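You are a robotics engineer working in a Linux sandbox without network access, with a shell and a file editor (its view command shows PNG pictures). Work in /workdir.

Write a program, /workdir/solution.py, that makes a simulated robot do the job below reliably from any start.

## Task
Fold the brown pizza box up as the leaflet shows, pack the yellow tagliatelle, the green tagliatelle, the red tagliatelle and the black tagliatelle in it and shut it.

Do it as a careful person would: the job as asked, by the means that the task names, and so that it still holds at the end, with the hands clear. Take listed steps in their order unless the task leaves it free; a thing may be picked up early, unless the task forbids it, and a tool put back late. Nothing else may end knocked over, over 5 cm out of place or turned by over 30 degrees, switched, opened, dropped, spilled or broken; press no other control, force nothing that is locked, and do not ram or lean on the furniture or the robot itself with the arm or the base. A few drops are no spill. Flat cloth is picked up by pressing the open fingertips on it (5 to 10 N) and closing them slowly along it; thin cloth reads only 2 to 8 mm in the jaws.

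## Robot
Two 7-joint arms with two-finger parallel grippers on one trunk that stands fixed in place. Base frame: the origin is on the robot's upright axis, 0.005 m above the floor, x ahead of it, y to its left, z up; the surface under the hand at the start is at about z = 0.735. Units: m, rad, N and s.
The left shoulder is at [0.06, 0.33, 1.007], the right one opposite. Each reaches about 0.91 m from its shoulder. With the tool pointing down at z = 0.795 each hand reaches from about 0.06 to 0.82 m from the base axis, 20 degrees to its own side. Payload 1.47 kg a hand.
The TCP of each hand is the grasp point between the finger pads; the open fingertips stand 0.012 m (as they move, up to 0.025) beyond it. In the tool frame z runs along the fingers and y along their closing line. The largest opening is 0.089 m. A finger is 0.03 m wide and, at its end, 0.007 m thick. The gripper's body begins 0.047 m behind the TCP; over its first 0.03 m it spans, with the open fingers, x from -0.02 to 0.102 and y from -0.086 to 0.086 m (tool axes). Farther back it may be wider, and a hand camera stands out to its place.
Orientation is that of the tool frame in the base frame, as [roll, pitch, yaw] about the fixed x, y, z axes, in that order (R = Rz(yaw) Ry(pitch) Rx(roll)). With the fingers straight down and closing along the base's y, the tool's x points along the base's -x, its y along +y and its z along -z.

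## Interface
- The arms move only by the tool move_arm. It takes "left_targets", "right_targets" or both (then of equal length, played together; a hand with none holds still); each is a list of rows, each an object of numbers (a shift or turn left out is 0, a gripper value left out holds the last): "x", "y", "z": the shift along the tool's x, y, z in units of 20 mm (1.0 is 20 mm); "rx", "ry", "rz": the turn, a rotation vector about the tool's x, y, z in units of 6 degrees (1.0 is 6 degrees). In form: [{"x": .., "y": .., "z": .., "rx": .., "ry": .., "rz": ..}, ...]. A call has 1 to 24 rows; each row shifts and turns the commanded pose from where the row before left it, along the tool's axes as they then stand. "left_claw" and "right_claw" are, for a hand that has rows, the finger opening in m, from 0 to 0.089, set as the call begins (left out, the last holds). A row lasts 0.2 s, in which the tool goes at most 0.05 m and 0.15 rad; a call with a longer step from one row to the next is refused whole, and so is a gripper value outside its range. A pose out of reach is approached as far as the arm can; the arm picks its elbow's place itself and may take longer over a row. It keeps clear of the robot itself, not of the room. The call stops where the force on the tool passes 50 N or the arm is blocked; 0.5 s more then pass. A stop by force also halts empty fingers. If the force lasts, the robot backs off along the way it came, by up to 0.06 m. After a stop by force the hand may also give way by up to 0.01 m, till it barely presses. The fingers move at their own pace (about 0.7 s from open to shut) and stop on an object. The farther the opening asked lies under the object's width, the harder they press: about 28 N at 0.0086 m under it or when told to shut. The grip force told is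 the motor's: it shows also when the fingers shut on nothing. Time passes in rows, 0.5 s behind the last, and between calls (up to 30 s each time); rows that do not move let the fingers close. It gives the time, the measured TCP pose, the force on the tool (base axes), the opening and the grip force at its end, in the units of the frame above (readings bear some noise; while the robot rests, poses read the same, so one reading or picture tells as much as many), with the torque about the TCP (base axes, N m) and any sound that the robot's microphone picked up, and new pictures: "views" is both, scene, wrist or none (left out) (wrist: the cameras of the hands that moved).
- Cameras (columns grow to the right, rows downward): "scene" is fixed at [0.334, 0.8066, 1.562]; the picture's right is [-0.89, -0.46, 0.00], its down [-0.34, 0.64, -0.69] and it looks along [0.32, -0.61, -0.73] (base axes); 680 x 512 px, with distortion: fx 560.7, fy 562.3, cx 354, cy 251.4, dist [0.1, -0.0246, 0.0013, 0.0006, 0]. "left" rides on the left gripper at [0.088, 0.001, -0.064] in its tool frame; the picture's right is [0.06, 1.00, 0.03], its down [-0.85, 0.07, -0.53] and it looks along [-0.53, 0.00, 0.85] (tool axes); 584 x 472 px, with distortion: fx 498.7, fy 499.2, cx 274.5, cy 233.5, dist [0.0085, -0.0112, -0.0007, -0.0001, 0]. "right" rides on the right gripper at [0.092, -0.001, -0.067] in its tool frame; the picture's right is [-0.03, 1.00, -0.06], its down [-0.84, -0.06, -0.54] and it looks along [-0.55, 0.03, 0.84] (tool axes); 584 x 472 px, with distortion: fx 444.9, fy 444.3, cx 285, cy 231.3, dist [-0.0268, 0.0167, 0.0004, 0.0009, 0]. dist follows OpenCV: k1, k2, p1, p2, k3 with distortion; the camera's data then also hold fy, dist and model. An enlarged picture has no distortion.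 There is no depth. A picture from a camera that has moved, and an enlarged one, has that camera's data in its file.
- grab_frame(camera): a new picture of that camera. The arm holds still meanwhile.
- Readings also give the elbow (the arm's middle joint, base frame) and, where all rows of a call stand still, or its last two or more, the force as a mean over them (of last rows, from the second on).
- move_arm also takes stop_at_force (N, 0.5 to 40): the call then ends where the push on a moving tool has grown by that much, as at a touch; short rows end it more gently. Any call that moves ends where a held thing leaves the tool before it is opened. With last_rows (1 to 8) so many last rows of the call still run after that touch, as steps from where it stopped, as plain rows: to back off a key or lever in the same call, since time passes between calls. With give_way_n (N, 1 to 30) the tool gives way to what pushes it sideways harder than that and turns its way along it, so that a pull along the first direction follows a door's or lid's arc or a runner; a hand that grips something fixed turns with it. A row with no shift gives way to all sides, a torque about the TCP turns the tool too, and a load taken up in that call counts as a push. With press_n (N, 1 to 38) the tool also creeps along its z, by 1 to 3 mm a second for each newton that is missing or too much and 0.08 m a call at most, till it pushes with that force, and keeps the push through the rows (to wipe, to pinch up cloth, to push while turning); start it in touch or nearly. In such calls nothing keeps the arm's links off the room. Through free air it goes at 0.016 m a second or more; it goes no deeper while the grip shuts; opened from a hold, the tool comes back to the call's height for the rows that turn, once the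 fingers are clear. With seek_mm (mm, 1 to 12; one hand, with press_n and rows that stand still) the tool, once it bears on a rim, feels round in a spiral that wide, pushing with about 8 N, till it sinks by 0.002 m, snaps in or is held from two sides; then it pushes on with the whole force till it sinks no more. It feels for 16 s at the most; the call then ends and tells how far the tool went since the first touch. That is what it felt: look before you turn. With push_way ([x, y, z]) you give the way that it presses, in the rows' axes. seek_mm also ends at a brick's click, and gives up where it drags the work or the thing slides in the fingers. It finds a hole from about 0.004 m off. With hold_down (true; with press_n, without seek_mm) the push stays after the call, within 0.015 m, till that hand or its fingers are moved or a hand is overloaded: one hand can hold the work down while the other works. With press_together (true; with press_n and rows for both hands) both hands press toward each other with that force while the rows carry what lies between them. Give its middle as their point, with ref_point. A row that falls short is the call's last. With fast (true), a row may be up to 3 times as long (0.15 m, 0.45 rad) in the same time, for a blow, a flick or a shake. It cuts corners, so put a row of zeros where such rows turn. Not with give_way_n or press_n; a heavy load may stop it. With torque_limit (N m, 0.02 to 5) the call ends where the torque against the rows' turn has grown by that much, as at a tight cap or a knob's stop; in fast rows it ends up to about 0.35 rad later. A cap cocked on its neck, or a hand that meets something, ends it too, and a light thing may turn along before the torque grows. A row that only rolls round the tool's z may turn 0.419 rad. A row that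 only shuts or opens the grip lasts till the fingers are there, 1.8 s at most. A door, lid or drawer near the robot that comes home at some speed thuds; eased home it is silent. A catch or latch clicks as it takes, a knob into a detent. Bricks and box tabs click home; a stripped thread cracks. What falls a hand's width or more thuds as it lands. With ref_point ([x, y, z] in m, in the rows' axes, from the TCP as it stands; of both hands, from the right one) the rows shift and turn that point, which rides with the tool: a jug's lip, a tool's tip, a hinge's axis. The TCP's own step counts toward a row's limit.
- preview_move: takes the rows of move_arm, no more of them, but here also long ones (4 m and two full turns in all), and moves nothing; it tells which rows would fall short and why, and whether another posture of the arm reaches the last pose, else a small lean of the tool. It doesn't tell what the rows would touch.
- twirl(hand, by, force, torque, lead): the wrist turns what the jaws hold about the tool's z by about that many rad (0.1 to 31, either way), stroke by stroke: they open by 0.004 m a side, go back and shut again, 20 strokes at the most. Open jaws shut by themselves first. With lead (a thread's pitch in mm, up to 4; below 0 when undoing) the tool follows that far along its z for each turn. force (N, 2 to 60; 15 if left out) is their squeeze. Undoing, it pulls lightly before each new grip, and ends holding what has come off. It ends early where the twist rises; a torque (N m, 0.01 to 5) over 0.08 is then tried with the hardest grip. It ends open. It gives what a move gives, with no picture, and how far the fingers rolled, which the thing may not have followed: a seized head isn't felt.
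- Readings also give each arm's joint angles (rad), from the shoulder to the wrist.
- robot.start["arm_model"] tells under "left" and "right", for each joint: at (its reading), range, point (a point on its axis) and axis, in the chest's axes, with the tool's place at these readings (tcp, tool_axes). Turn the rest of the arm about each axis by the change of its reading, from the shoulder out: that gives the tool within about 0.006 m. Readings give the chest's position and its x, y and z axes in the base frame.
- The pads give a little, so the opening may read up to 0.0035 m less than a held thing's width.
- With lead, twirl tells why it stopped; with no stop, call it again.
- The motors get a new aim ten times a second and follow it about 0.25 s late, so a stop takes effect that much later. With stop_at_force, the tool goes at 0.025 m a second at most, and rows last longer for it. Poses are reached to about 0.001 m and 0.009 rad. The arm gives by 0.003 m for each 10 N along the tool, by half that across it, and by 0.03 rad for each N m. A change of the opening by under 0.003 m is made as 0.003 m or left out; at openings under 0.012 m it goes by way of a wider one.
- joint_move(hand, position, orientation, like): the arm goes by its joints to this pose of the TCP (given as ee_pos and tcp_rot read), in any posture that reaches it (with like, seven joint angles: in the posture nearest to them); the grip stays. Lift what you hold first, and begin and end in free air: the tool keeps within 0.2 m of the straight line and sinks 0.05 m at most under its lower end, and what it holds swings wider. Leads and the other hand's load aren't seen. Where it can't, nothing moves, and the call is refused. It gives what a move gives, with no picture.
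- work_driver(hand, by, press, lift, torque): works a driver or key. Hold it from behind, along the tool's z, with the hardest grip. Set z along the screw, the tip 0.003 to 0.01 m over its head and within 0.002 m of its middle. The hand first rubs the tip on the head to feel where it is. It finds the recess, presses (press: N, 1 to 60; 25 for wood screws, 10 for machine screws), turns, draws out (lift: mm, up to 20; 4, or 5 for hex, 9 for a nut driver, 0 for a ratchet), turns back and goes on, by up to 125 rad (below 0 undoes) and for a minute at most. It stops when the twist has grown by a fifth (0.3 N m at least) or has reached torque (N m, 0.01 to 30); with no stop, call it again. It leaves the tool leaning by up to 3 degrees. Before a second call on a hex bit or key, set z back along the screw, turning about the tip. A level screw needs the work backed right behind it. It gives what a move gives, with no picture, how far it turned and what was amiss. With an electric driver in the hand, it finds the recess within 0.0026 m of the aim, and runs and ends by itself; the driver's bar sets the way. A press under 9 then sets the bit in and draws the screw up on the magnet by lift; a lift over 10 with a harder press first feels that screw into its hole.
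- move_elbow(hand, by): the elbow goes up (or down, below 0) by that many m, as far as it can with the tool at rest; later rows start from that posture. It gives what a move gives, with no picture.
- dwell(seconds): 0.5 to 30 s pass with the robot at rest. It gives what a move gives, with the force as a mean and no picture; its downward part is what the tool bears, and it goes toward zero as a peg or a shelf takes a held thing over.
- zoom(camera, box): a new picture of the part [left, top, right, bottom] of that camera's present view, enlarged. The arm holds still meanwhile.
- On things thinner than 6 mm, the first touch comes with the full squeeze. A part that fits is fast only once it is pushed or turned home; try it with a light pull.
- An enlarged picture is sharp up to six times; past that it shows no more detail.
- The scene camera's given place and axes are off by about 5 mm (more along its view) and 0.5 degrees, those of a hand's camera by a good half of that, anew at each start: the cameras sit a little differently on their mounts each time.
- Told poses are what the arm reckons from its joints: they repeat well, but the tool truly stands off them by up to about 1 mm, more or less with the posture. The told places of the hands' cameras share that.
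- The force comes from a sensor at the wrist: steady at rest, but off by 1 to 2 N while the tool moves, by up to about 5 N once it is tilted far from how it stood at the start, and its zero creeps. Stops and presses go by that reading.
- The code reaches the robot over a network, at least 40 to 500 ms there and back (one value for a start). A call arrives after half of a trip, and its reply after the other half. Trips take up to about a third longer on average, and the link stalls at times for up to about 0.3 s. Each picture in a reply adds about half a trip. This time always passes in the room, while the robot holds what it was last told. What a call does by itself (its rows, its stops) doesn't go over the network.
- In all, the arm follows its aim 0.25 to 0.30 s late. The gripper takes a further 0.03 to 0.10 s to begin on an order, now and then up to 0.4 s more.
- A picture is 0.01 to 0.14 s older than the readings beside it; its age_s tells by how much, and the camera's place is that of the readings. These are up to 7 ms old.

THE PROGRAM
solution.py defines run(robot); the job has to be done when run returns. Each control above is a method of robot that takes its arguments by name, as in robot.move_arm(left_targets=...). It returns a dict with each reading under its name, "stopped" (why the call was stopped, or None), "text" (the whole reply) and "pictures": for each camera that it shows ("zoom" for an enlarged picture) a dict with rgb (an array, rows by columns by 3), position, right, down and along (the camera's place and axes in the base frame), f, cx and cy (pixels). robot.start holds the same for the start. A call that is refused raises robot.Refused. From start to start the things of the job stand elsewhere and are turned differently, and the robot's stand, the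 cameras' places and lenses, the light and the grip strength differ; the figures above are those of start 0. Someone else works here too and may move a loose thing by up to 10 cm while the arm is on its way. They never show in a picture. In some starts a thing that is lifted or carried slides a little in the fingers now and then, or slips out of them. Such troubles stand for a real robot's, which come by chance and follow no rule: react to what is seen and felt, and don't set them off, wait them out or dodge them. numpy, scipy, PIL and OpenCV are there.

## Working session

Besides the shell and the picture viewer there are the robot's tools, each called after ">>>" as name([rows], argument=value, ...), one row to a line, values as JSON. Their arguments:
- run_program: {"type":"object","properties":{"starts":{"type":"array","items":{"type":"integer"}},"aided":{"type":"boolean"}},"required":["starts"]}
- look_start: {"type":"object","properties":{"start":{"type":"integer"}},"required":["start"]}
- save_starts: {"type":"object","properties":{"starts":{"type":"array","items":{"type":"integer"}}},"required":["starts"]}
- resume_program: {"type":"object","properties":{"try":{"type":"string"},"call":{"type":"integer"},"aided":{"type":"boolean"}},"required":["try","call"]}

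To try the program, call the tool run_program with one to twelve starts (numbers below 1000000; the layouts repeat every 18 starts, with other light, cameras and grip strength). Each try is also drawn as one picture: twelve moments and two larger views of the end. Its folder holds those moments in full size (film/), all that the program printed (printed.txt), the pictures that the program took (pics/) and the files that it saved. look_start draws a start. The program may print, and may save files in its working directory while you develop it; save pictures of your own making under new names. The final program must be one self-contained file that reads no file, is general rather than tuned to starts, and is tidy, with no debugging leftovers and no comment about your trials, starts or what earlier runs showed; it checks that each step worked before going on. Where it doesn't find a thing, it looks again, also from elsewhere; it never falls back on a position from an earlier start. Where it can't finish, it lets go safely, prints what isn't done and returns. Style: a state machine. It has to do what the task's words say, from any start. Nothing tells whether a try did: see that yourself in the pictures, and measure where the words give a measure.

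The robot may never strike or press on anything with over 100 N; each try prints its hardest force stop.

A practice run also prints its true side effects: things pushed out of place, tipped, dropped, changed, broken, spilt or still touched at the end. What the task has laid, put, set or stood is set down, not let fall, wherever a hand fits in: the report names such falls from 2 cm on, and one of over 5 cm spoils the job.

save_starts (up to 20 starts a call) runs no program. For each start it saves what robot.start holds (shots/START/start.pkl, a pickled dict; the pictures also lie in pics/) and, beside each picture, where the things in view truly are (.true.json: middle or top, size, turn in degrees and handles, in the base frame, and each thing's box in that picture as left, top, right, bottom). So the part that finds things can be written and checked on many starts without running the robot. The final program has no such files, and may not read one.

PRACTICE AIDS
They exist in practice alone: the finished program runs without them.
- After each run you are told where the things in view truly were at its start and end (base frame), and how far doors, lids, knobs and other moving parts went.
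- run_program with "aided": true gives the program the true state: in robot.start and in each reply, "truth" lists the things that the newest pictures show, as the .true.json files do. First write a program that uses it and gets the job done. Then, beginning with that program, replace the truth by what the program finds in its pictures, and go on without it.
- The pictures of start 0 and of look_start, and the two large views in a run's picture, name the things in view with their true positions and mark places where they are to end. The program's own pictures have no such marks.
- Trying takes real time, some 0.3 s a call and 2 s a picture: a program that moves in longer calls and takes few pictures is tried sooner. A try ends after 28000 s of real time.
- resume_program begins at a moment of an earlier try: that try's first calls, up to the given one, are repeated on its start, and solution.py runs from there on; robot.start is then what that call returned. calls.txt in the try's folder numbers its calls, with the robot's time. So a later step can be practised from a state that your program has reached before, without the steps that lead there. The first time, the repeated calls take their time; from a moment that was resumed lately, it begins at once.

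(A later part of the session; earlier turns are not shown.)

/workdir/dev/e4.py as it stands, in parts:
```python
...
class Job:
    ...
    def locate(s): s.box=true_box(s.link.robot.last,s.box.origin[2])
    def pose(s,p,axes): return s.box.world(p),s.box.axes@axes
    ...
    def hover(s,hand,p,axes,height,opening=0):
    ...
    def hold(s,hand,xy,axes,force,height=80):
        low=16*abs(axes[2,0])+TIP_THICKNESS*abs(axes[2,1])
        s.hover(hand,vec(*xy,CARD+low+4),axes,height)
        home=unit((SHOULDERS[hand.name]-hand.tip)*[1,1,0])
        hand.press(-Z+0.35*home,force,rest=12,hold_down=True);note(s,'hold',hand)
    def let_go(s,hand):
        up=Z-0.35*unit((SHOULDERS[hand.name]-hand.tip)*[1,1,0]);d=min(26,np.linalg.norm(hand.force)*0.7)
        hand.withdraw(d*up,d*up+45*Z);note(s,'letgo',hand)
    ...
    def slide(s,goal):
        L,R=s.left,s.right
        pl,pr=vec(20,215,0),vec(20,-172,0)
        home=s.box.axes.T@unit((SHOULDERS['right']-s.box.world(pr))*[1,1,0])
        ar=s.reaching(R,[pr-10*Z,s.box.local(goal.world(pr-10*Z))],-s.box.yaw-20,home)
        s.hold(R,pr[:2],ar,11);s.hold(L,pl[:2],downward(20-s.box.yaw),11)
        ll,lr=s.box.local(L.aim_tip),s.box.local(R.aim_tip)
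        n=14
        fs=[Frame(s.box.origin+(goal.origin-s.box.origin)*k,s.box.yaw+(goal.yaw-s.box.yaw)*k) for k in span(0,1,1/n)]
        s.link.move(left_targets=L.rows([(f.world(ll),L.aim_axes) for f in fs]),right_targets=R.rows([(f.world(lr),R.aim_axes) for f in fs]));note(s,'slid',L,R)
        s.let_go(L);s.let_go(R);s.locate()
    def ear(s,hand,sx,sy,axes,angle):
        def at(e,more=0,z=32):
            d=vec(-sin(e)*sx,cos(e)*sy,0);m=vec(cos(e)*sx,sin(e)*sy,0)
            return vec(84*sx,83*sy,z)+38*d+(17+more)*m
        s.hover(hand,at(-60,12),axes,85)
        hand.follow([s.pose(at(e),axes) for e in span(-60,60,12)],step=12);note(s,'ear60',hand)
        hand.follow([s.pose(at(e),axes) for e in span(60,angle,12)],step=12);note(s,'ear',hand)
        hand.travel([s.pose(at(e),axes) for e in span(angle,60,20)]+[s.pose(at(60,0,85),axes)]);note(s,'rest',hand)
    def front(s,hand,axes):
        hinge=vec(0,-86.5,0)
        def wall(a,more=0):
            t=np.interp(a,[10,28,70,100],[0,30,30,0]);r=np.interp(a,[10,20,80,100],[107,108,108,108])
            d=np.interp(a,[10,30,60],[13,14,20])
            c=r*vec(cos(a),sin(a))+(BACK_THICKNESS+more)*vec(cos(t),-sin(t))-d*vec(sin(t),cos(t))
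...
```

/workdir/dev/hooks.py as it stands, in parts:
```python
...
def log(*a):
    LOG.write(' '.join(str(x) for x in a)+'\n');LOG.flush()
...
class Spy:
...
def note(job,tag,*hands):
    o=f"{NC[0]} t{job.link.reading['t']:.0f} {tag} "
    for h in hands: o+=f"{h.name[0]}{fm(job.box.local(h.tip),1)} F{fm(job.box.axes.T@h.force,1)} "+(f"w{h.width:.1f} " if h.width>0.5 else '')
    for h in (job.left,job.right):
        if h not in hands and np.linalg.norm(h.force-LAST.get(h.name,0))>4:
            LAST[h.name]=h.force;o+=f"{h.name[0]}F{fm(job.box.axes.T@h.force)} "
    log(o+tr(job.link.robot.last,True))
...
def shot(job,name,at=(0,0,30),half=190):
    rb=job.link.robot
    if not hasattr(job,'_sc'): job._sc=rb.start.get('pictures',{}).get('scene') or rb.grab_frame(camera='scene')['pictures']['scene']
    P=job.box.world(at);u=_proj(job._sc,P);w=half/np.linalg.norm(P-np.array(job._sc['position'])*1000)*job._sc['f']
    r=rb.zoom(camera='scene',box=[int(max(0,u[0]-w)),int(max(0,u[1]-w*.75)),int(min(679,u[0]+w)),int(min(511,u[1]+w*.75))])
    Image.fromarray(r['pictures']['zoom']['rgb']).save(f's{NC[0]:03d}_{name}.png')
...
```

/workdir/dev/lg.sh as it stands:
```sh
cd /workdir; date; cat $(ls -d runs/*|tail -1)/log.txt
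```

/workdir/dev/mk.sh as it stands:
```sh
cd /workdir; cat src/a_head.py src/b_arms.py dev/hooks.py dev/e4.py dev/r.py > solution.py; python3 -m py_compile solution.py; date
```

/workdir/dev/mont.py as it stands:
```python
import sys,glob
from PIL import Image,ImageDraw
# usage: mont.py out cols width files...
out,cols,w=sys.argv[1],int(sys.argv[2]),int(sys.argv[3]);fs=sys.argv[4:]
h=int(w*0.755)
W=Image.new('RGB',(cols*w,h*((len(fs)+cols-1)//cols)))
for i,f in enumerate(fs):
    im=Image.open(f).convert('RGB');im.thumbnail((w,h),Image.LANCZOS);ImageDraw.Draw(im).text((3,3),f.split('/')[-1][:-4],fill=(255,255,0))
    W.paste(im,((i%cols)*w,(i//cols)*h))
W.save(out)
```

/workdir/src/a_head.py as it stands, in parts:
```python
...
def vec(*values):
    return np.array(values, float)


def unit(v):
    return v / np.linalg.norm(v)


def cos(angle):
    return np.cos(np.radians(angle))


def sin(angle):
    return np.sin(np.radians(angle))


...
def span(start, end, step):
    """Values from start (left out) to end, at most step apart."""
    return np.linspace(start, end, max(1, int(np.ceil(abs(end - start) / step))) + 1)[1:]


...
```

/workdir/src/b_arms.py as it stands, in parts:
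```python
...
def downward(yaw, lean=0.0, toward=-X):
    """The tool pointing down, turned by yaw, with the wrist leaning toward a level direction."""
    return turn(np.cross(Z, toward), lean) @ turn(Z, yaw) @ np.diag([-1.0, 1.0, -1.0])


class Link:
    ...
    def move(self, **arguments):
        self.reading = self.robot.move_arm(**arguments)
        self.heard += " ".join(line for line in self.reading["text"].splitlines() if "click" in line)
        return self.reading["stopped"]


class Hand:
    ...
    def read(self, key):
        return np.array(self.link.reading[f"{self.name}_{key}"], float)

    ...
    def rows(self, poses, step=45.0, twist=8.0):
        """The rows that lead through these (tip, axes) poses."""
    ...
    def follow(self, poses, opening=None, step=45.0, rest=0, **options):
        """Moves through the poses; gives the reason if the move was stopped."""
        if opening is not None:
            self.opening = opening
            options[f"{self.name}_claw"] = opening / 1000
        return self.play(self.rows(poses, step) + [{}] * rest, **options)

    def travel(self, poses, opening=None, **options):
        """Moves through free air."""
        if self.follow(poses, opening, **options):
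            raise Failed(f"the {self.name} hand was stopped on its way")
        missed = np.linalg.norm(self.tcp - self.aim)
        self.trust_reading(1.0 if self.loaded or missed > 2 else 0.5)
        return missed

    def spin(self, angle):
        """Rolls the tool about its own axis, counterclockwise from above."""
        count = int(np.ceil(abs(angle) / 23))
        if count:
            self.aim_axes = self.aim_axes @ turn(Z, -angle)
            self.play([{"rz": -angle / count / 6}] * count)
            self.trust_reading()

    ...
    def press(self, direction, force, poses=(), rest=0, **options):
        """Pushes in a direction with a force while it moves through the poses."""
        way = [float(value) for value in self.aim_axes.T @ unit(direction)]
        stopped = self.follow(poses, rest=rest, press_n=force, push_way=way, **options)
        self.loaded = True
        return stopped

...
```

```bash
cd /workdir && sh dev/lg.sh; python3 dev/mont.py tmp/m.png 3 520 runs/028*/s0*.png
```

```text
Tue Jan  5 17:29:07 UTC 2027
2 t327 hold r(-1.3 19.2 4.2) F(-0.1 -3.2 23.4) box(478 125 743)4 B=34 F=90 I=89 LBe=86 LFe=90 Ls=90 RBe=89 Rs=90 T=90 
3 t329 above l(-121.0 321.1 184.6) F(-0.8 0.5 -1.2) w88.8 rF(-0 -4 31) RFe=90 
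4 t331 around l(-120.7 227.4 110.8) F(-1.0 0.6 -1.3) w88.8 
5 t333 pinch l(-121.0 217.5 103.3) F(-0.4 0.9 -1.0) w2.9 B=38 
6 t334 spin 45 l(-110.1 202.5 131.6) F(-0.5 -7.6 -10.8) w4.5 rF(1 5 28) box(475 130 743)3 B=43 Lw=40 
7 t336 spin 90 l(-79.1 195.4 141.6) F(-0.3 -6.3 -8.0) w4.5 Lw=84 
8 t338 spin 110 l(-64.1 197.8 139.5) F(-0.7 -5.7 -8.8) w4.8 Lw=102 Lid=-5 
9 t339 spin 125 l(-54.4 200.8 135.8) F(-1.4 -5.7 -8.5) w5.1 Lw=115 
10 t340 spin 135 l(-49.1 204.1 131.7) F(-2.9 -3.6 -6.7) w6.1 Lw=122 Fl=-10 
13 t343 back l(-92.6 198.3 139.5) F(2.5 -5.9 -10.0) w3.2 Lw=69 
14 t345 open l(-92.2 197.9 139.0) F(-0.3 0.4 -1.3) w24.0 B=35 Lw=64 
15 t346 out l(-95.5 290.1 225.6) F(-0.6 0.4 -1.2) w24.0 
17 t350 above l(120.7 322.5 185.2) F(-1.1 0.6 -1.0) w88.8 
18 t352 around l(120.7 226.7 111.0) F(-0.8 0.8 -0.8) w88.8 
19 t353 pinch l(120.5 216.8 103.0) F(-0.7 0.5 -1.4) w3.2 B=40 
20 t355 spin 45 l(104.2 201.0 128.5) F(-2.2 -8.4 -12.9) w3.2 box(474 132 743)5 B=44 Rw=43 
21 t357 spin 90 l(73.9 194.1 138.6) F(-1.6 -7.9 -12.8) w3.5 Rw=88 
22 t358 spin 110 l(59.0 195.7 136.8) F(-0.7 -8.9 -13.5) w3.5 Lid=-7 Fl=-1 Rw=108 
23 t359 spin 125 l(50.0 199.7 132.5) F(-0.2 -7.9 -12.2) w4.5 Fl=-10 Rw=121 
24 t360 spin 135 l(46.7 204.2 130.0) F(3.5 -6.9 -10.8) w6.1 Fl=-14 Rw=124 
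26 t363 back l(88.6 196.1 139.0) F(-3.3 -5.7 -9.5) w3.2 Rw=70 
27 t365 open l(88.3 195.7 138.9) F(-0.9 0.5 -1.6) w24.0 Rw=66 
28 t367 out l(96.3 289.1 225.1) F(-0.9 0.4 -0.9) w24.0 B=34 
```

View /workdir/tmp/m.png

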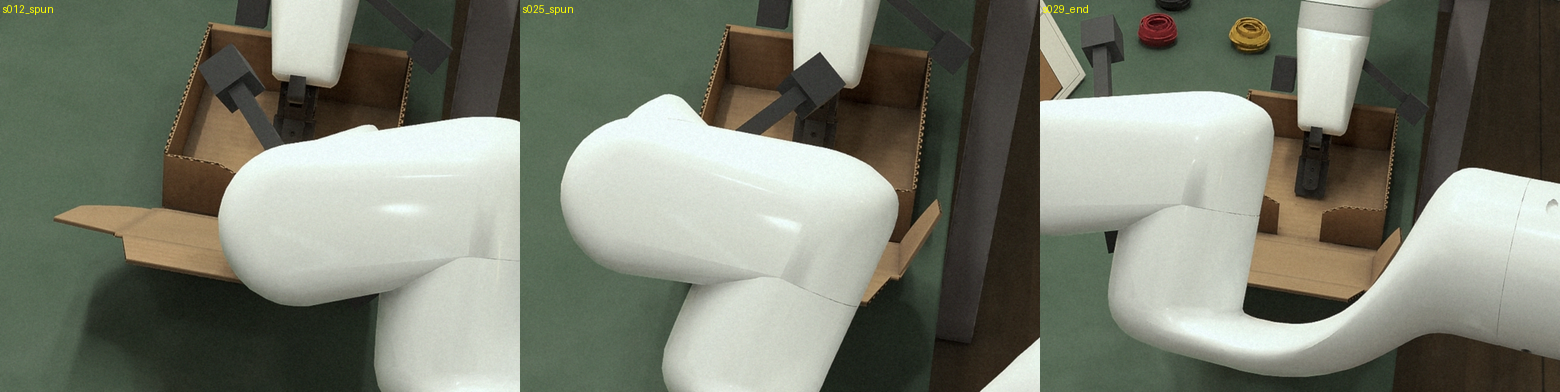

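```bash
cd /workdir && cat > dev/r.py <<'EOF'
def lid_axes(b): return vec(0,cos(b),sin(b)),vec(0,-sin(b),cos(b))
def tool(z,x): return np.column_stack([x,np.cross(z,x),z])
HB=vec(0,86.5,1.5)
def run(robot):
    s=Job(Spy(robot));L,R=s.left,s.right
    s.box.origin[2]=741.3
    def die(sx,b,front,back,depth=281):
        u,n=lid_axes(b);f,k=[sx*X*p[0]+n*p[1] for p in (front,back)]
        x=np.cross(unit(f-k),-u)
        return s.pose(HB+(depth-86.5)*u+77*sx*X+(f+k)/2+16*sx*x,tool(-u,x))
    try:
        for sx in (1,-1):
            f,k=(15,26),(-6,-3)
            if sx>0: L.spin(90)
            L.travel([die(sx,22,f,k,385)],36);note(s,'above',L)
            L.travel([die(sx,22,f,k)],step=25);note(s,'under',L)
            L.follow([die(sx,b,f,k) for b in span(22,88,6)]);note(s,'upright',L)
            L.follow([die(sx,88,(0,29),(-8,-2))],32,step=4);note(s,'90',L)
            L.follow([die(sx,88,(-18,29),(-18,-2))],step=4);note(s,'120',L)
            shot(s,'die',(0,86,170),170)
            L.follow([die(sx,88,(-22,12),(-22,-2))],14,step=4);note(s,'150',L)
            L.follow([die(sx,88,(-30,12),(-30,-2))],step=4);note(s,'160',L)
            L.follow([die(sx,88,(-30,5),(-30,-2))],0,rest=2);note(s,'crush',L)
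            L.follow([die(sx,88,(-14,34),(-14,-2))],36,rest=1);note(s,'open',L)
            L.travel([die(sx,88,f,k)]+[die(sx,b,f,k) for b in span(88,22,6)]+[die(sx,22,f,k,385)]);note(s,'out',L)
        def flap(b,t,r):
            u,n=lid_axes(b);w=u*cos(t)+n*sin(t)
            return s.pose(HB+(305-86.5)*u+r*w,tool(-w,X))
        L.travel([flap(34,0,80)],89)
        L.travel([flap(34,0,20+12)],step=25);note(s,'around',L)
        L.follow([],0,rest=1);note(s,'pinch',L)
        L.follow([flap(b,0,20) for b in span(34,22,5)]);note(s,'low',L)
        for t0,t1 in ((0,45),(45,90),(90,110)):
            L.follow([flap(22,t,20) for t in span(t0,t1,7.5)]);note(s,f'flap {t1}',L)
        shot(s,'flap',(0,200,120),250)
        L.follow([flap(22+12*k,110-55*k,20) for k in span(0,1,.125)]);note(s,f'back',L)
        L.follow([],24,rest=1);note(s,'open',L)
        L.travel([flap(34,55,90)]);note(s,'out',L)
        s.let_go(R)
    except Failed as e: log(e)
    shot(s,'end',(0,100,60),260)
EOF
sh dev/mk.sh
```

```text
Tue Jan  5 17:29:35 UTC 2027
```

>>> resume_program(try="028_start5", call=212, aided=true)

```text
start 5: the program ran to its end; ended at 427 s after 37 calls; force stops 0; side effects: none; picture: runs/029_start5/film.png
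truly, at the start (base frame, m): brown pizza box middle [0.506, 0.111, 0.743], turned 4.0 degrees; tagliatelle middle [0.606, -0.122, 0.755], turned -168.0 degrees; brown pizza box inside top [0.506, 0.113, 0.744], turned 4.0 degrees; tagliatelle middle [0.66, -0.338, 0.755], turned 7.0 degrees; tagliatelle middle [0.719, -0.097, 0.755], turned 76.0 degrees; tagliatelle middle [0.727, -0.189, 0.755], turned -147.0 degrees; brown pizza box right back ear middle [0.605, 0.231, 0.743], turned to 0.0 degrees (shut 90.0, open 0.0); brown pizza box back wall middle [0.497, 0.224, 0.743], turned to -0.0 degrees (shut 90.0, open 0.0); brown pizza box right side middle [0.614, 0.119, 0.743], turned to -0.0 degrees (shut 90.0, open 0.0); brown pizza box right lid wing middle [0.586, 0.342, 0.743], turned to 0.0 degrees (shut 90.0, open 0.0); brown pizza box lid middle [0.489, 0.332, 0.743], turned to 0.0 degrees (shut 90.0, open 0.0); brown pizza box left back ear middle [0.389, 0.215, 0.743], turned to 0.0 degrees (shut 90.0, open 0.0); brown pizza box left side middle [0.398, 0.103, 0.743], turned to -0.0 degrees (shut 90.0, open 0.0); brown pizza box right front ear middle [0.622, 0.007, 0.743], turned to -0.0 degrees (shut 90.0, open 0.0); brown pizza box inner wall middle [0.519, -0.061, 0.743], turned to -0.0 degrees (shut 90.0, open 0.0); brown pizza box left lid wing middle [0.391, 0.327, 0.743], turned to 0.0 degrees (shut 90.0, open 0.0)
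truly, at the end (base frame, m): brown pizza box middle [0.475, 0.128, 0.743], turned 5.0 degrees; tagliatelle middle [0.606, -0.122, 0.755], turned -168.0 degrees; brown pizza box inside top [0.475, 0.129, 0.744], turned 5.0 degrees; tagliatelle middle [0.66, -0.338, 0.755], turned 7.0 degrees; tagliatelle middle [0.719, -0.097, 0.755], turned 76.0 degrees; tagliatelle middle [0.727, -0.189, 0.755], turned -147.0 degrees; brown pizza box wall top middle [0.482, 0.044, 0.796], turned to 89.9 degrees (shut 90.0, open 0.0); brown pizza box right side middle [0.556, 0.134, 0.769], turned to 89.9 degrees (shut 90.0, open 0.0); brown pizza box left side middle [0.394, 0.121, 0.769], turned to 89.8 degrees (shut 90.0, open 0.0); brown pizza box inner wall middle [0.481, 0.048, 0.77], turned to 89.3 degrees (shut 90.0, open 0.0); brown pizza box lid flap middle [0.454, 0.395, 0.882], turned to 53.5 degrees (shut 90.0, open 0.0); brown pizza box front wall middle [0.482, 0.041, 0.769], turned to 89.5 degrees (shut 90.0, open 0.0); brown pizza box right back ear middle [0.52, 0.215, 0.769], turned to 88.8 degrees (shut 90.0, open 0.0); brown pizza box left back ear middle [0.416, 0.209, 0.769], turned to 85.0 degrees (shut 90.0, open 0.0); brown pizza box right front ear middle [0.534, 0.049, 0.769], turned to 89.6 degrees (shut 90.0, open 0.0); brown pizza box left front ear middle [0.429, 0.04, 0.769], turned to 89.6 degrees (shut 90.0, open 0.0)
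truly, parts that move: brown pizza box right back ear turns from 90 (shut) to 0 (open) degrees: 0 at the start, 0 to 89.2 on the way, 88.8 at the end; brown pizza box back wall turns from 90 (shut) to 0 (open) degrees: -0 at the start, -0 to 83.1 on the way, 26.6 at the end; brown pizza box right side turns from 90 (shut) to 0 (open) degrees: -0 at the start, -0 to 90 on the way, 89.9 at the end; brown pizza box right lid wing turns from 90 (shut) to 0 (open) degrees: 0 at the start, -0.2 to 123.6 on the way, 65.9 at the end; brown pizza box lid turns from 90 (shut) to 0 (open) degrees: 0 at the start, -8 to 8.8 on the way, 8 at the end; brown pizza box left back ear turns from 90 (shut) to 0 (open) degrees: 0 at the start, 0 to 89.2 on the way, 85 at the end; brown pizza box left side turns from 90 (shut) to 0 (open) degrees: -0 at the start, -0 to 89.8 on the way, 89.8 at the end; brown pizza box right front ear turns from 90 (shut) to 0 (open) degrees: -0 at the start, -0 to 89.6 on the way, 89.6 at the end
```

```bash
cd /workdir && sh dev/lg.sh; python3 dev/mont.py tmp/m.png 4 420 runs/029*/s0*.png
```

```text
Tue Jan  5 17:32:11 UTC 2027
2 t370 above l(93.9 361.1 115.2) F(-0.6 -0.3 -1.3) w36.0 rF(0 5 28) box(475 132 743)5 B=34 F=90 I=89 LBe=86 LFe=90 Ls=90 RBe=89 RFe=90 Rs=90 T=90 
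3 t372 under l(94.7 266.3 75.9) F(-0.6 0.8 -1.1) w36.0 Rw=66 
4 t375 upright l(94.6 91.1 195.8) F(-1.0 1.0 -0.6) w36.0 B=82 LBe=89 
5 t376 90 l(89.1 84.6 196.4) F(2.8 1.2 -1.4) w32.0 Rw=92 
6 t378 120 l(75.6 79.6 197.6) F(0.4 0.5 2.6) w32.8 Rw=90 
9 t379 150 l(74.7 86.9 199.9) F(5.0 -0.2 5.5) w22.1 B=76 Rw=82 
10 t381 160 l(69.2 88.0 201.3) F(7.9 0.5 8.9) w16.3 Rw=85 
11 t383 crush l(67.7 91.4 199.5) F(6.7 0.3 5.2) w8.8 B=62 Rw=76 
12 t384 open l(78.5 77.4 196.5) F(-0.8 1.2 -1.2) w36.0 B=71 Rw=66 
13 t389 out l(95.2 361.4 115.3) F(-0.8 0.1 -1.5) w36.0 B=36 LBe=86 
14 t392 above l(-94.9 362.5 115.5) F(-0.5 0.2 -1.3) w36.0 
15 t394 under l(-94.9 266.5 76.7) F(-1.4 0.2 -1.2) w36.0 Lw=64 
16 t397 upright l(-95.0 91.5 196.3) F(-0.9 0.2 -0.8) w36.0 B=73 LBe=89 
17 t398 90 l(-88.1 84.1 196.8) F(-0.5 1.0 -0.4) w32.0 
18 t400 120 l(-74.7 80.1 196.6) F(-0.7 0.7 -0.9) w32.0 
20 t402 150 l(-71.8 87.6 197.8) F(-4.9 0.7 2.5) w15.7 B=68 Lw=55 
   ! 21 stopped in row 2 (left hand): the held thing left the tool; the commanded pose is now the measured one
21 t403 160 l(-62.6 88.8 196.8) F(-1.0 1.0 -0.9) w13.6 B=71 
22 t405 crush l(-62.8 92.2 197.3) F(-1.4 1.9 2.5) w5.6 Lw=44 Fl=-2 
23 t406 open l(-79.0 77.4 196.7) F(-0.3 0.9 -0.7) w35.5 B=72 Lw=50 
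24 t410 out l(-94.6 362.4 115.6) F(-0.6 0.3 -1.1) w35.5 B=26 LBe=85 Lw=53 
26 t413 around l(-0.2 294.1 141.1) F(-0.5 0.4 -1.4) w88.8 Lid=9 
27 t414 pinch l(-0.6 283.3 134.6) F(-0.9 0.0 -1.2) w3.2 B=27 
28 t416 low l(-0.5 306.6 90.8) F(-1.0 -1.4 -1.3) w3.2 B=18 Lid=6 
29 t417 flap 45 l(-0.5 295.7 100.7) F(-1.3 -1.5 -1.2) w3.5 B=15 Lid=9 Fl=41 
30 t419 flap 90 l(-0.4 279.1 100.7) F(-3.2 -4.0 -1.7) w3.5 Fl=86 
31 t420 flap 110 l(-0.4 272.0 96.9) F(-3.5 -5.8 -0.7) w3.5 Fl=106 
33 t423 back l(-0.5 266.9 141.7) F(-0.3 -2.5 -2.8) w3.2 B=27 Fl=54 
34 t424 open l(-0.1 267.7 142.6) F(-0.7 -0.1 -1.4) w24.0 
35 t425 out l(-0.2 268.8 214.2) F(-0.7 1.1 -1.1) w24.0 
36 t427 letgo r(1.5 12.1 46.5) F(1.0 -1.2 -0.3) box(475 128 743)5 
```

View /workdir/tmp/m.png

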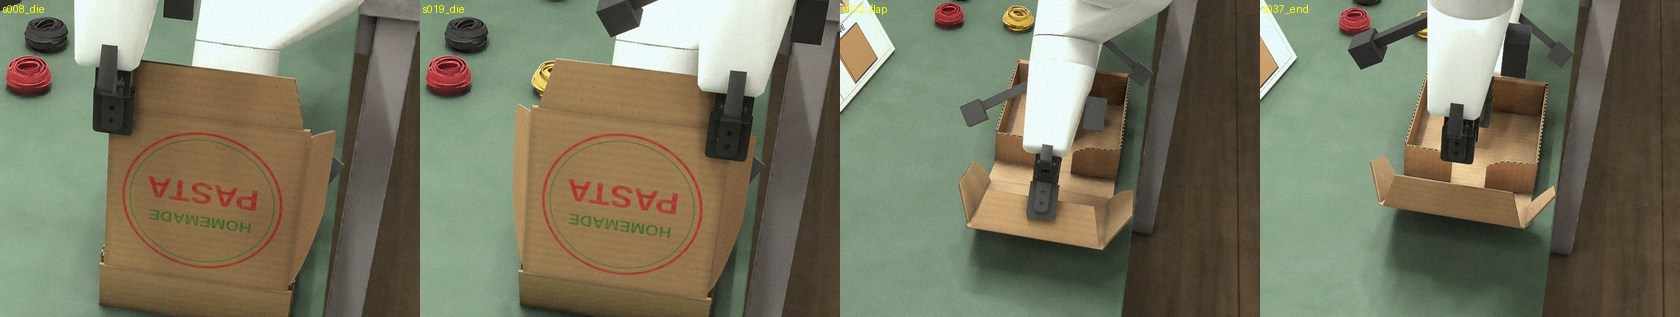

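```bash
cd /workdir && python3 - <<'EOF'
s=open('dev/r.py').read()
a=s.index("    def die(");b=s.index("        def flap(")
s=s[:a]+'''    def die(sx,b,front,back,up=0,t=24):
        u,n=lid_axes(b);z=-u*cos(t)-sx*X*sin(t);o=sx*X*cos(t)-u*sin(t)
        f,k=[o*p[0]+n*p[1] for p in (front,back)]
        x=np.cross(unit(f-k),z)
        return s.pose(HB+(268+up-86.5)*u+77*sx*X+(f+k)/2+16*sx*x,tool(z,x))
    try:
        for sx in (1,-1):
            f,k=(15,26),(-7,-3)
            if sx>0: L.spin(90)
            L.travel([die(sx,20,f,k,110,0)],36);note(s,'above',L)
            L.travel([die(sx,20,f,k,0,0)],step=25);note(s,'under',L)
            L.follow([die(sx,b,f,k,0,0) for b in span(20,78,6)]);note(s,'upright',L)
            L.follow([die(sx,78,(-3,30),(-12,-2),0,12)],32,step=4);note(s,'90',L)
            L.follow([die(sx,78,(-22,30),(-22,-2))],step=4);note(s,'120',L)
            L.follow([die(sx,78,(-26,12),(-26,-2))],14,step=4);note(s,'150',L)
            L.follow([die(sx,78,(-32,12),(-32,-2))],step=4);note(s,'160',L)
            L.follow([die(sx,78,(-32,5),(-32,-2))],0,rest=2);note(s,'crush',L)
            shot(s,'die',(0,86,170),170)
            L.follow([die(sx,78,(-16,34),(-16,-2))],36,rest=1);note(s,'open',L)
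            L.travel([die(sx,78,f,k,0,0)]+[die(sx,b,f,k,0,0) for b in span(78,20,6)]+[die(sx,20,f,k,110,0)]);note(s,'out',L)
'''+s[b:]
s=s.replace("        shot(s,'flap',(0,200,120),250)\n","")
open('dev/r.py','w').write(s)
EOF
sh dev/mk.sh
```

```text
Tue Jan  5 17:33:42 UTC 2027
```

>>> resume_program(try="028_start5", call=212, aided=true)

```text
start 5: the program ran to its end; ended at 425 s after 36 calls; force stops 0; side effects: none; picture: runs/030_start5/film.png
truly, at the start (base frame, m): brown pizza box middle [0.506, 0.111, 0.743], turned 4.0 degrees; tagliatelle middle [0.606, -0.122, 0.755], turned -168.0 degrees; brown pizza box inside top [0.506, 0.113, 0.744], turned 4.0 degrees; tagliatelle middle [0.66, -0.338, 0.755], turned 7.0 degrees; tagliatelle middle [0.719, -0.097, 0.755], turned 76.0 degrees; tagliatelle middle [0.727, -0.189, 0.755], turned -147.0 degrees; brown pizza box right back ear middle [0.605, 0.231, 0.743], turned to 0.0 degrees (shut 90.0, open 0.0); brown pizza box back wall middle [0.497, 0.224, 0.743], turned to -0.0 degrees (shut 90.0, open 0.0); brown pizza box right side middle [0.614, 0.119, 0.743], turned to -0.0 degrees (shut 90.0, open 0.0); brown pizza box right lid wing middle [0.586, 0.342, 0.743], turned to 0.0 degrees (shut 90.0, open 0.0); brown pizza box lid middle [0.489, 0.332, 0.743], turned to 0.0 degrees (shut 90.0, open 0.0); brown pizza box left back ear middle [0.389, 0.215, 0.743], turned to 0.0 degrees (shut 90.0, open 0.0); brown pizza box left side middle [0.398, 0.103, 0.743], turned to -0.0 degrees (shut 90.0, open 0.0); brown pizza box right front ear middle [0.622, 0.007, 0.743], turned to -0.0 degrees (shut 90.0, open 0.0); brown pizza box inner wall middle [0.519, -0.061,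 0.743], turned to -0.0 degrees (shut 90.0, open 0.0); brown pizza box left lid wing middle [0.391, 0.327, 0.743], turned to 0.0 degrees (shut 90.0, open 0.0)
truly, at the end (base frame, m): brown pizza box middle [0.476, 0.128, 0.743], turned 4.0 degrees; tagliatelle middle [0.606, -0.122, 0.755], turned -168.0 degrees; brown pizza box inside top [0.476, 0.129, 0.744], turned 4.0 degrees; tagliatelle middle [0.66, -0.338, 0.755], turned 7.0 degrees; tagliatelle middle [0.719, -0.097, 0.755], turned 76.0 degrees; tagliatelle middle [0.727, -0.189, 0.755], turned -147.0 degrees; brown pizza box left side middle [0.395, 0.122, 0.769], turned to 89.7 degrees (shut 90.0, open 0.0); brown pizza box wall top middle [0.482, 0.044, 0.796], turned to 89.9 degrees (shut 90.0, open 0.0); brown pizza box right side middle [0.558, 0.133, 0.769], turned to 89.9 degrees (shut 90.0, open 0.0); brown pizza box inner wall middle [0.482, 0.048, 0.77], turned to 89.3 degrees (shut 90.0, open 0.0); brown pizza box lid flap middle [0.457, 0.396, 0.882], turned to 53.6 degrees (shut 90.0, open 0.0); brown pizza box front wall middle [0.482, 0.041, 0.769], turned to 89.5 degrees (shut 90.0, open 0.0); brown pizza box left back ear middle [0.418, 0.209, 0.769], turned to 85.2 degrees (shut 90.0, open 0.0); brown pizza box right back ear middle [0.522, 0.215, 0.769], turned to 88.8 degrees (shut 90.0, open 0.0); brown pizza box left front ear middle [0.43, 0.041, 0.769], turned to 89.6 degrees (shut 90.0, open 0.0); brown pizza box right front ear middle [0.534, 0.048, 0.769], turned to 89.6 degrees (shut 90.0, open 0.0)
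truly, parts that move: brown pizza box right back ear turns from 90 (shut) to 0 (open) degrees: 0 at the start, 0 to 88.8 on the way, 88.8 at the end; brown pizza box back wall turns from 90 (shut) to 0 (open) degrees: -0 at the start, -0 to 75.6 on the way, 32.9 at the end; brown pizza box right side turns from 90 (shut) to 0 (open) degrees: -0 at the start, -0 to 89.9 on the way, 89.9 at the end; brown pizza box right lid wing turns from 90 (shut) to 0 (open) degrees: 0 at the start, 0 to 172 on the way, 92.6 at the end; brown pizza box lid turns from 90 (shut) to 0 (open) degrees: 0 at the start, -1.6 to 6.1 on the way, -0.1 at the end; brown pizza box left back ear turns from 90 (shut) to 0 (open) degrees: 0 at the start, 0 to 88.7 on the way, 85.2 at the end; brown pizza box left side turns from 90 (shut) to 0 (open) degrees: -0 at the start, -0 to 89.8 on the way, 89.7 at the end; brown pizza box right front ear turns from 90 (shut) to 0 (open) degrees: -0 at the start, -0 to 89.6 on the way, 89.6 at the end
```

```bash
cd /workdir && sh dev/lg.sh; python3 dev/mont.py tmp/m.png 3 420 runs/030*/s0*.png
```

```text
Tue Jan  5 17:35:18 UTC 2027
2 t371 above l(92.9 359.3 103.8) F(-0.8 0.7 -1.2) w36.0 rF(1 6 27) box(475 132 743)5 B=34 I=89 LBe=86 LFe=90 Ls=90 RBe=89 RFe=90 Rs=90 T=90 
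3 t372 under l(93.5 256.3 66.5) F(-0.4 0.3 -1.2) w36.0 Rw=66 
4 t375 upright l(94.3 123.9 180.2) F(-0.8 2.1 -1.4) w36.0 B=73 LBe=89 
5 t377 90 l(86.1 115.2 180.1) F(2.3 1.2 -1.9) w32.0 Rw=97 
6 t378 120 l(73.5 111.4 184.5) F(3.9 0.6 -1.2) w33.3 Rw=122 
7 t379 150 l(69.9 120.2 183.7) F(5.8 0.7 -1.0) w16.8 Rw=146 
8 t380 160 l(64.7 121.8 185.3) F(5.4 0.8 -2.3) w14.7 box(473 132 743)5 B=75 Rw=154 
9 t382 crush l(63.2 124.2 185.5) F(1.9 0.9 -0.8) w6.7 Rw=172 
12 t383 open l(77.2 108.1 182.6) F(-0.6 1.0 -1.5) w36.5 Lw=64 Lid=5 Rw=111 
13 t388 out l(93.9 359.6 102.6) F(-0.5 -0.3 -1.0) w36.0 B=35 LBe=86 Lid=0 Rw=93 
14 t391 above l(-93.7 360.0 102.1) F(-0.7 0.3 -1.4) w36.0 
15 t393 under l(-93.1 256.0 64.9) F(-0.8 0.6 -1.3) w36.0 
16 t395 upright l(-93.5 121.8 179.7) F(-2.3 1.1 0.0) w36.0 B=75 LBe=89 Lid=6 
17 t397 90 l(-86.1 114.1 178.7) F(-5.8 1.0 -0.6) w32.0 Lw=96 
18 t398 120 l(-73.5 110.9 181.7) F(-6.1 0.9 -3.3) w32.8 Lw=120 Lid=4 
19 t400 150 l(-70.7 119.3 180.8) F(-7.7 0.3 -0.9) w17.3 box(475 131 743)5 Lw=143 
20 t401 160 l(-65.5 120.3 180.7) F(-8.5 0.4 -3.9) w16.0 box(477 131 743)4 Lw=147 
21 t402 crush l(-63.9 123.4 181.4) F(-3.7 0.4 -4.0) w6.4 Lw=172 
23 t404 open l(-76.3 108.8 182.3) F(-0.8 0.9 -0.8) w36.5 B=74 Lw=107 Lid=5 
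24 t408 out l(-93.7 359.5 102.5) F(-0.7 0.1 -0.9) w36.0 B=35 LBe=86 Lw=92 Lid=0 
26 t411 around l(-0.7 294.9 141.1) F(-0.6 1.0 -1.5) w88.8 
27 t413 pinch l(-0.8 284.4 134.4) F(-0.2 0.9 -1.1) w3.2 
28 t414 low l(-0.6 307.3 90.7) F(0.5 0.8 -1.1) w3.2 B=23 Lid=-2 
29 t416 flap 45 l(-0.7 296.0 101.2) F(-2.6 -0.2 -0.4) w3.5 B=22 Fl=44 
30 t418 flap 90 l(-0.9 278.9 101.4) F(-3.8 -4.3 -0.7) w3.5 Lid=0 Fl=88 
31 t419 flap 110 l(-0.8 271.4 97.9) F(-3.1 -5.2 -0.8) w3.5 Fl=108 
32 t421 back l(-0.7 266.2 143.2) F(-1.7 -2.4 -3.0) w3.2 B=33 Fl=55 
33 t423 open l(-0.2 267.8 143.4) F(-0.9 -0.2 -1.5) w24.0 Fl=54 
34 t424 out l(-0.7 269.0 213.8) F(-0.4 0.9 -1.3) w24.0 
35 t425 letgo r(0.9 11.7 46.1) F(0.8 -1.0 -0.5) box(476 128 743)4 
```

View /workdir/tmp/m.png

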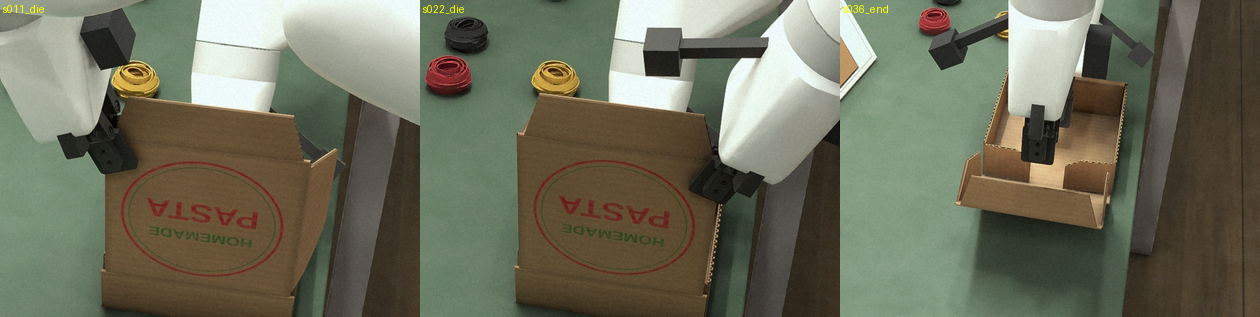

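```bash
cd /workdir && cp dev/r.py dev/r_die.py
cat > dev/r.py <<'EOF'
def lid_axes(b): return vec(0,cos(b),sin(b)),vec(0,-sin(b),cos(b))
def tool(z,x): return np.column_stack([x,np.cross(z,x),z])
HB=vec(0,86.5,1.5);HL=HB+53*Z
def run(robot):
    s=Job(Spy(robot));L,R=s.left,s.right
    s.box.origin[2]=741.3
    def under(b):
        lean=np.interp(b,[20,90],[50,45]);T=downward(180,lean,Y);u,n=lid_axes(b)
        return s.pose(HB+203*u-11*n,T)
    def over(b,r,more=0):
        T=downward(180,np.interp(b,[90,100,160],[45,50,20]),Y);u,n=lid_axes(b)
        return s.pose(HL+r*u-(1.5-more+6.3*abs(T[:,1]@n))*n,T)
    def flap(b,t,more=0):
        T=downward(0,45,-Y);u,n=lid_axes(b+t)
        return s.pose(HL+165.5*lid_axes(b)[0]+30*u-(1.5-more)*n-6.3*T[:,1],T)
    try:
        L.travel([s.pose((0,370,190),downward(180)),s.pose((0,370,100),downward(180,50,Y)),under(18)]);note(s,'under',L)
        s.hold(R,(0,-84),downward(0,35,-Y),0,100) if 0 else None
        s.hover(R,(0,-95,40),downward(0,40,-Y),100)
        L.follow([under(b) for b in span(18,88,6)]);note(s,'upright',L,R)
        L.follow([over(100,150),over(105,90),over(110,40)],step=12);note(s,'down',L,R)
        L.follow([over(b,36,2) for b in span(110,145,5)]);note(s,'145',L,R)
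        R.travel([s.pose((0,-170,60),downward(0,45,-Y)),s.pose((0,-170,140),downward(0,45,-Y))]);note(s,'away',L,R)
        L.follow([over(b,36,4) for b in span(145,158,4)],rest=1);note(s,'158',L,R)
        err=over(158,36)[0]-L.tip;log(err)
        L.follow([(L.aim_tip+err[2]*Z,L.aim_axes)],rest=1);note(s,'158',L,R)
        shot(s,'half',(0,0,60),190)
        R.travel([flap(158,54,25)])
        R.follow([flap(158,t) for t in span(50,85,7)],step=8);note(s,'flap',L,R)
        R.follow([flap(158,t,2) for t in span(85,110,7)]);note(s,'flap',L,R)
        for b in (162,166,170):
            L.follow([(over(b,36,4)[0]+err[2]*Z,L.aim_axes)],rest=1);note(s,f'{b}',L,R)
            if b<163: R.follow([flap(b,106,2)]);note(s,f'{b}',L,R)
        shot(s,'in',(0,0,60),190)
        R.travel([s.pose((0,-105,80),downward(0,45,-Y)),s.pose((0,-100,125),downward(0,20,-Y)),s.pose((0,-55,120),downward(0,20,-Y))]);note(s,'off',L,R)
        R.follow([s.pose((0,-58,62),downward(0,20,-Y))],step=5);note(s,'down',L,R)
        s.let_go(L)
        R.press(-Z,15,rest=8);note(s,'pressed',R)
        s.let_go(R)
        R.travel([s.pose((0,-150,200),downward(0))]);L.travel([s.pose((-100,300,200),downward(180))]);note(s,'end')
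        s.link.robot.dwell(seconds=10);note(s,'end')
    except Failed as e: log(e)
    shot(s,'end',(0,0,60),190)
EOF
sh dev/mk.sh
```

```text
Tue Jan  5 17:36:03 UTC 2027
```

>>> resume_program(try="030_start5", call=247, aided=true)

```text
start 5: the program ran to its end; ended at 478 s after 27 calls; force stops 0; side effects: none; picture: runs/031_start5/film.png
truly, at the start (base frame, m): brown pizza box middle [0.506, 0.111, 0.743], turned 4.0 degrees; tagliatelle middle [0.606, -0.122, 0.755], turned -168.0 degrees; brown pizza box inside top [0.506, 0.113, 0.744], turned 4.0 degrees; tagliatelle middle [0.66, -0.338, 0.755], turned 7.0 degrees; tagliatelle middle [0.719, -0.097, 0.755], turned 76.0 degrees; tagliatelle middle [0.727, -0.189, 0.755], turned -147.0 degrees; brown pizza box right back ear middle [0.605, 0.231, 0.743], turned to 0.0 degrees (shut 90.0, open 0.0); brown pizza box back wall middle [0.497, 0.224, 0.743], turned to -0.0 degrees (shut 90.0, open 0.0); brown pizza box right side middle [0.614, 0.119, 0.743], turned to -0.0 degrees (shut 90.0, open 0.0); brown pizza box right lid wing middle [0.586, 0.342, 0.743], turned to 0.0 degrees (shut 90.0, open 0.0); brown pizza box lid middle [0.489, 0.332, 0.743], turned to 0.0 degrees (shut 90.0, open 0.0); brown pizza box left back ear middle [0.389, 0.215, 0.743], turned to 0.0 degrees (shut 90.0, open 0.0); brown pizza box left side middle [0.398, 0.103, 0.743], turned to -0.0 degrees (shut 90.0, open 0.0); brown pizza box right front ear middle [0.622, 0.007, 0.743], turned to -0.0 degrees (shut 90.0, open 0.0); brown pizza box inner wall middle [0.519, -0.061, 0.743], turned to -0.0 degrees (shut 90.0, open 0.0); brown pizza box left lid wing middle [0.391, 0.327, 0.743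], turned to 0.0 degrees (shut 90.0, open 0.0)
truly, at the end (base frame, m): brown pizza box middle [0.476, 0.116, 0.743], turned 4.0 degrees; tagliatelle middle [0.606, -0.122, 0.755], turned -168.0 degrees; brown pizza box inside top [0.476, 0.118, 0.744], turned 4.0 degrees; tagliatelle middle [0.66, -0.338, 0.755], turned 7.0 degrees; tagliatelle middle [0.719, -0.097, 0.755], turned 76.0 degrees; tagliatelle middle [0.727, -0.189, 0.755], turned -147.0 degrees; brown pizza box wall top middle [0.482, 0.033, 0.796], turned to 89.8 degrees (shut 90.0, open 0.0); brown pizza box front wall middle [0.482, 0.029, 0.769], turned to 89.5 degrees (shut 90.0, open 0.0); brown pizza box inner wall middle [0.481, 0.036, 0.77], turned to 89.4 degrees (shut 90.0, open 0.0); brown pizza box lid flap middle [0.471, 0.19, 0.962], turned to 12.7 degrees (shut 90.0, open 0.0); brown pizza box right side middle [0.557, 0.122, 0.769], turned to 89.9 degrees (shut 90.0, open 0.0); brown pizza box lid middle [0.469, 0.217, 0.863], turned to 52.3 degrees (shut 90.0, open 0.0); brown pizza box left side middle [0.395, 0.11, 0.769], turned to 89.7 degrees (shut 90.0, open 0.0); brown pizza box right lid wing middle [0.546, 0.202, 0.862], turned to 92.2 degrees (shut 90.0, open 0.0); brown pizza box left lid wing middle [0.394, 0.191, 0.862], turned to 91.4 degrees (shut 90.0, open 0.0); brown pizza box right back ear middle [0.522, 0.203, 0.769], turned to 88.6 degrees (shut 90.0, open 0.0)
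truly, parts that move: brown pizza box right back ear turns from 90 (shut) to 0 (open) degrees: 0 at the start, 0 to 90.1 on the way, 88.6 at the end; brown pizza box back wall turns from 90 (shut) to 0 (open) degrees: -0 at the start, -0 to 90.5 on the way, 50.8 at the end; brown pizza box right side turns from 90 (shut) to 0 (open) degrees: -0 at the start, -0 to 89.9 on the way, 89.9 at the end; brown pizza box right lid wing turns from 90 (shut) to 0 (open) degrees: 0 at the start, 0 to 172 on the way, 92.2 at the end; brown pizza box lid turns from 90 (shut) to 0 (open) degrees: 0 at the start, -0.1 to 91.9 on the way, 52.3 at the end; brown pizza box left back ear turns from 90 (shut) to 0 (open) degrees: 0 at the start, 0 to 90.1 on the way, 87 at the end; brown pizza box left side turns from 90 (shut) to 0 (open) degrees: -0 at the start, -0 to 89.8 on the way, 89.7 at the end; brown pizza box right front ear turns from 90 (shut) to 0 (open) degrees: -0 at the start, -0 to 89.6 on the way, 89.6 at the end
```

```bash
cd /workdir && sh dev/lg.sh; python3 dev/mont.py tmp/m.png 3 420 runs/031*/s0*.png
```

```text
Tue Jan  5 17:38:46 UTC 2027
1 t428 under l(-0.3 283.7 53.3) F(-0.7 1.0 -1.2) w24.0 box(476 128 743)4 I=89 LBe=85 LFe=90 Ls=90 Fl=54 RBe=89 RFe=90 Rs=90 T=90 
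3 t434 upright l(0.2 104.4 204.3) F(-0.3 0.8 -0.9) w24.0 r(-0.1 -94.0 40.2) F(1.6 -1.3 -0.4) box(476 132 751)4 tilt6 Lw=92 Lid=6 Rw=93 
4 t437 down l(0.7 77.8 93.8) F(-0.5 3.0 1.2) w24.0 r(-0.2 -94.7 40.3) F(0.9 -3.4 -0.1) box(476 127 743)4 B=90 LBe=90 Lid=21 
5 t439 145 l(1.1 57.9 76.2) F(0.2 3.0 1.2) w24.0 r(-0.2 -94.6 40.1) F(1.3 -2.7 -0.7) Lid=56 
6 t440 away l(0.5 56.8 76.0) F(-0.8 1.2 1.5) w24.0 r(-0.2 -170.5 141.1) F(2.1 -0.7 0.1) box(476 123 743)4 
7 t442 158 l(1.3 51.8 67.3) F(-1.3 0.6 2.5) w24.3 r(-0.2 -170.3 140.4) F(1.5 -1.3 -0.5) box(476 121 743)3 Lid=68 
[-1.40952798  1.85153123  2.21503967]
8 t443 158 l(1.2 52.0 68.9) F(0.3 1.4 1.3) w24.0 r(-0.1 -170.4 140.4) F(1.5 -1.2 -0.4) Lid=66 
12 t447 flap l(0.4 53.0 68.6) F(-1.0 2.8 0.1) w24.0 r(-0.2 -86.0 86.2) F(1.4 -3.5 0.3) box(476 125 743)4 Lid=70 
13 t448 flap l(0.8 53.5 68.9) F(-2.0 4.6 2.5) w24.0 r(0.2 -73.5 81.9) F(1.4 -5.6 0.4) B=88 Lid=71 
14 t449 162 l(1.0 52.7 68.7) F(-3.8 5.4 8.0) w24.0 r(0.4 -73.9 81.1) F(1.8 -5.7 -0.9) 
15 t450 162 l(1.1 52.1 67.4) F(-1.8 3.6 3.8) w24.0 r(0.6 -76.4 71.2) F(1.6 -4.5 -0.1) Lid=75 
16 t451 166 l(1.1 52.3 66.5) F(-3.0 5.4 8.2) w24.3 r(0.5 -77.2 70.9) F(1.4 -5.6 -0.6) B=89 
17 t452 170 l(1.1 53.4 64.5) F(-3.7 7.3 8.6) w25.3 r(0.6 -77.8 70.5) F(1.0 -6.9 -0.5) Lid=73 
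19 t455 off l(1.4 51.1 63.4) F(-0.5 1.0 3.0) w24.8 r(0.0 -54.8 119.4) F(0.9 -0.5 0.0) box(477 121 743)4 B=90 
20 t458 down l(0.6 50.5 61.7) F(-0.7 0.0 0.2) w24.0 r(0.2 -56.7 66.1) F(1.1 -1.3 5.2) Lid=87 
21 t459 letgo l(0.7 50.9 106.9) F(-0.5 0.2 -1.3) w24.0 rF(1 -2 5) 
22 t461 pressed r(0.3 -55.5 58.6) F(-0.8 -1.8 11.4) B=88 Lid=92 
23 t463 letgo r(2.0 -56.4 104.2) F(0.3 -1.1 0.3) B=86 Lid=76 
25 t467 end rF(0 -1 0) box(476 116 743)4 B=51 LBe=87 Lid=52 
26 t467 end 
```

View /workdir/tmp/m.png

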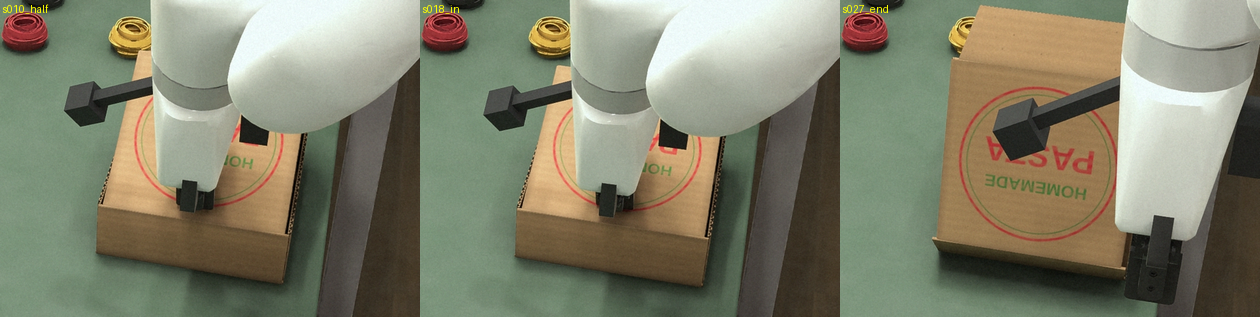

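```bash
cd /workdir && python3 - <<'EOF'
s=open('dev/r.py').read()
s=s.replace("+30*u-(1.5-more)","+23*u-(1.5-more)").replace("under(18)]);","under(18)],0);")
a=s.index("        shot(s,'half'");b=s.index("        R.follow([s.pose((0,-58,62)")
s=s[:a]+'''        s.locate()
        R.travel([flap(158,54,25)])
        R.follow([flap(158,t) for t in span(50,80,7)],step=8);note(s,'flap',L,R)
        def both(pairs):
            l,r=[],[]
            for a,b in pairs:
                l+=L.rows([a]);r+=R.rows([b])
                l+=[{}]*(len(r)-len(l));r+=[{}]*(len(l)-len(r))
            s.link.move(left_targets=l,right_targets=r)
        both([(over(158,36,2+6*k),flap(158,80+28*k,3*k)) for k in span(0,1,.2)]);note(s,'flap',L,R)
        both([(over(158+6*k,36,8),flap(158+6*k,108-2*k,3)) for k in span(0,1,.2)]);note(s,'flap',L,R)
        both([(over(164+4*k,36,8),flap(164+4*k,106-3*k,3)) for k in span(0,1,.2)]);note(s,'flap',L,R)
        R.travel([s.pose((0,-105,70),downward(0,45,-Y)),s.pose((0,-100,125),downward(0,20,-Y)),s.pose((0,-55,120),downward(0,20,-Y))]);note(s,'off',L,R)
'''+s[b:]
s=s.replace("R.press(-Z,15,rest=8)","R.press(-Z,20,rest=8)")
open('dev/r.py','w').write(s)
EOF
sh dev/mk.sh
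```

```text
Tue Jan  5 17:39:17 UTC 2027
```

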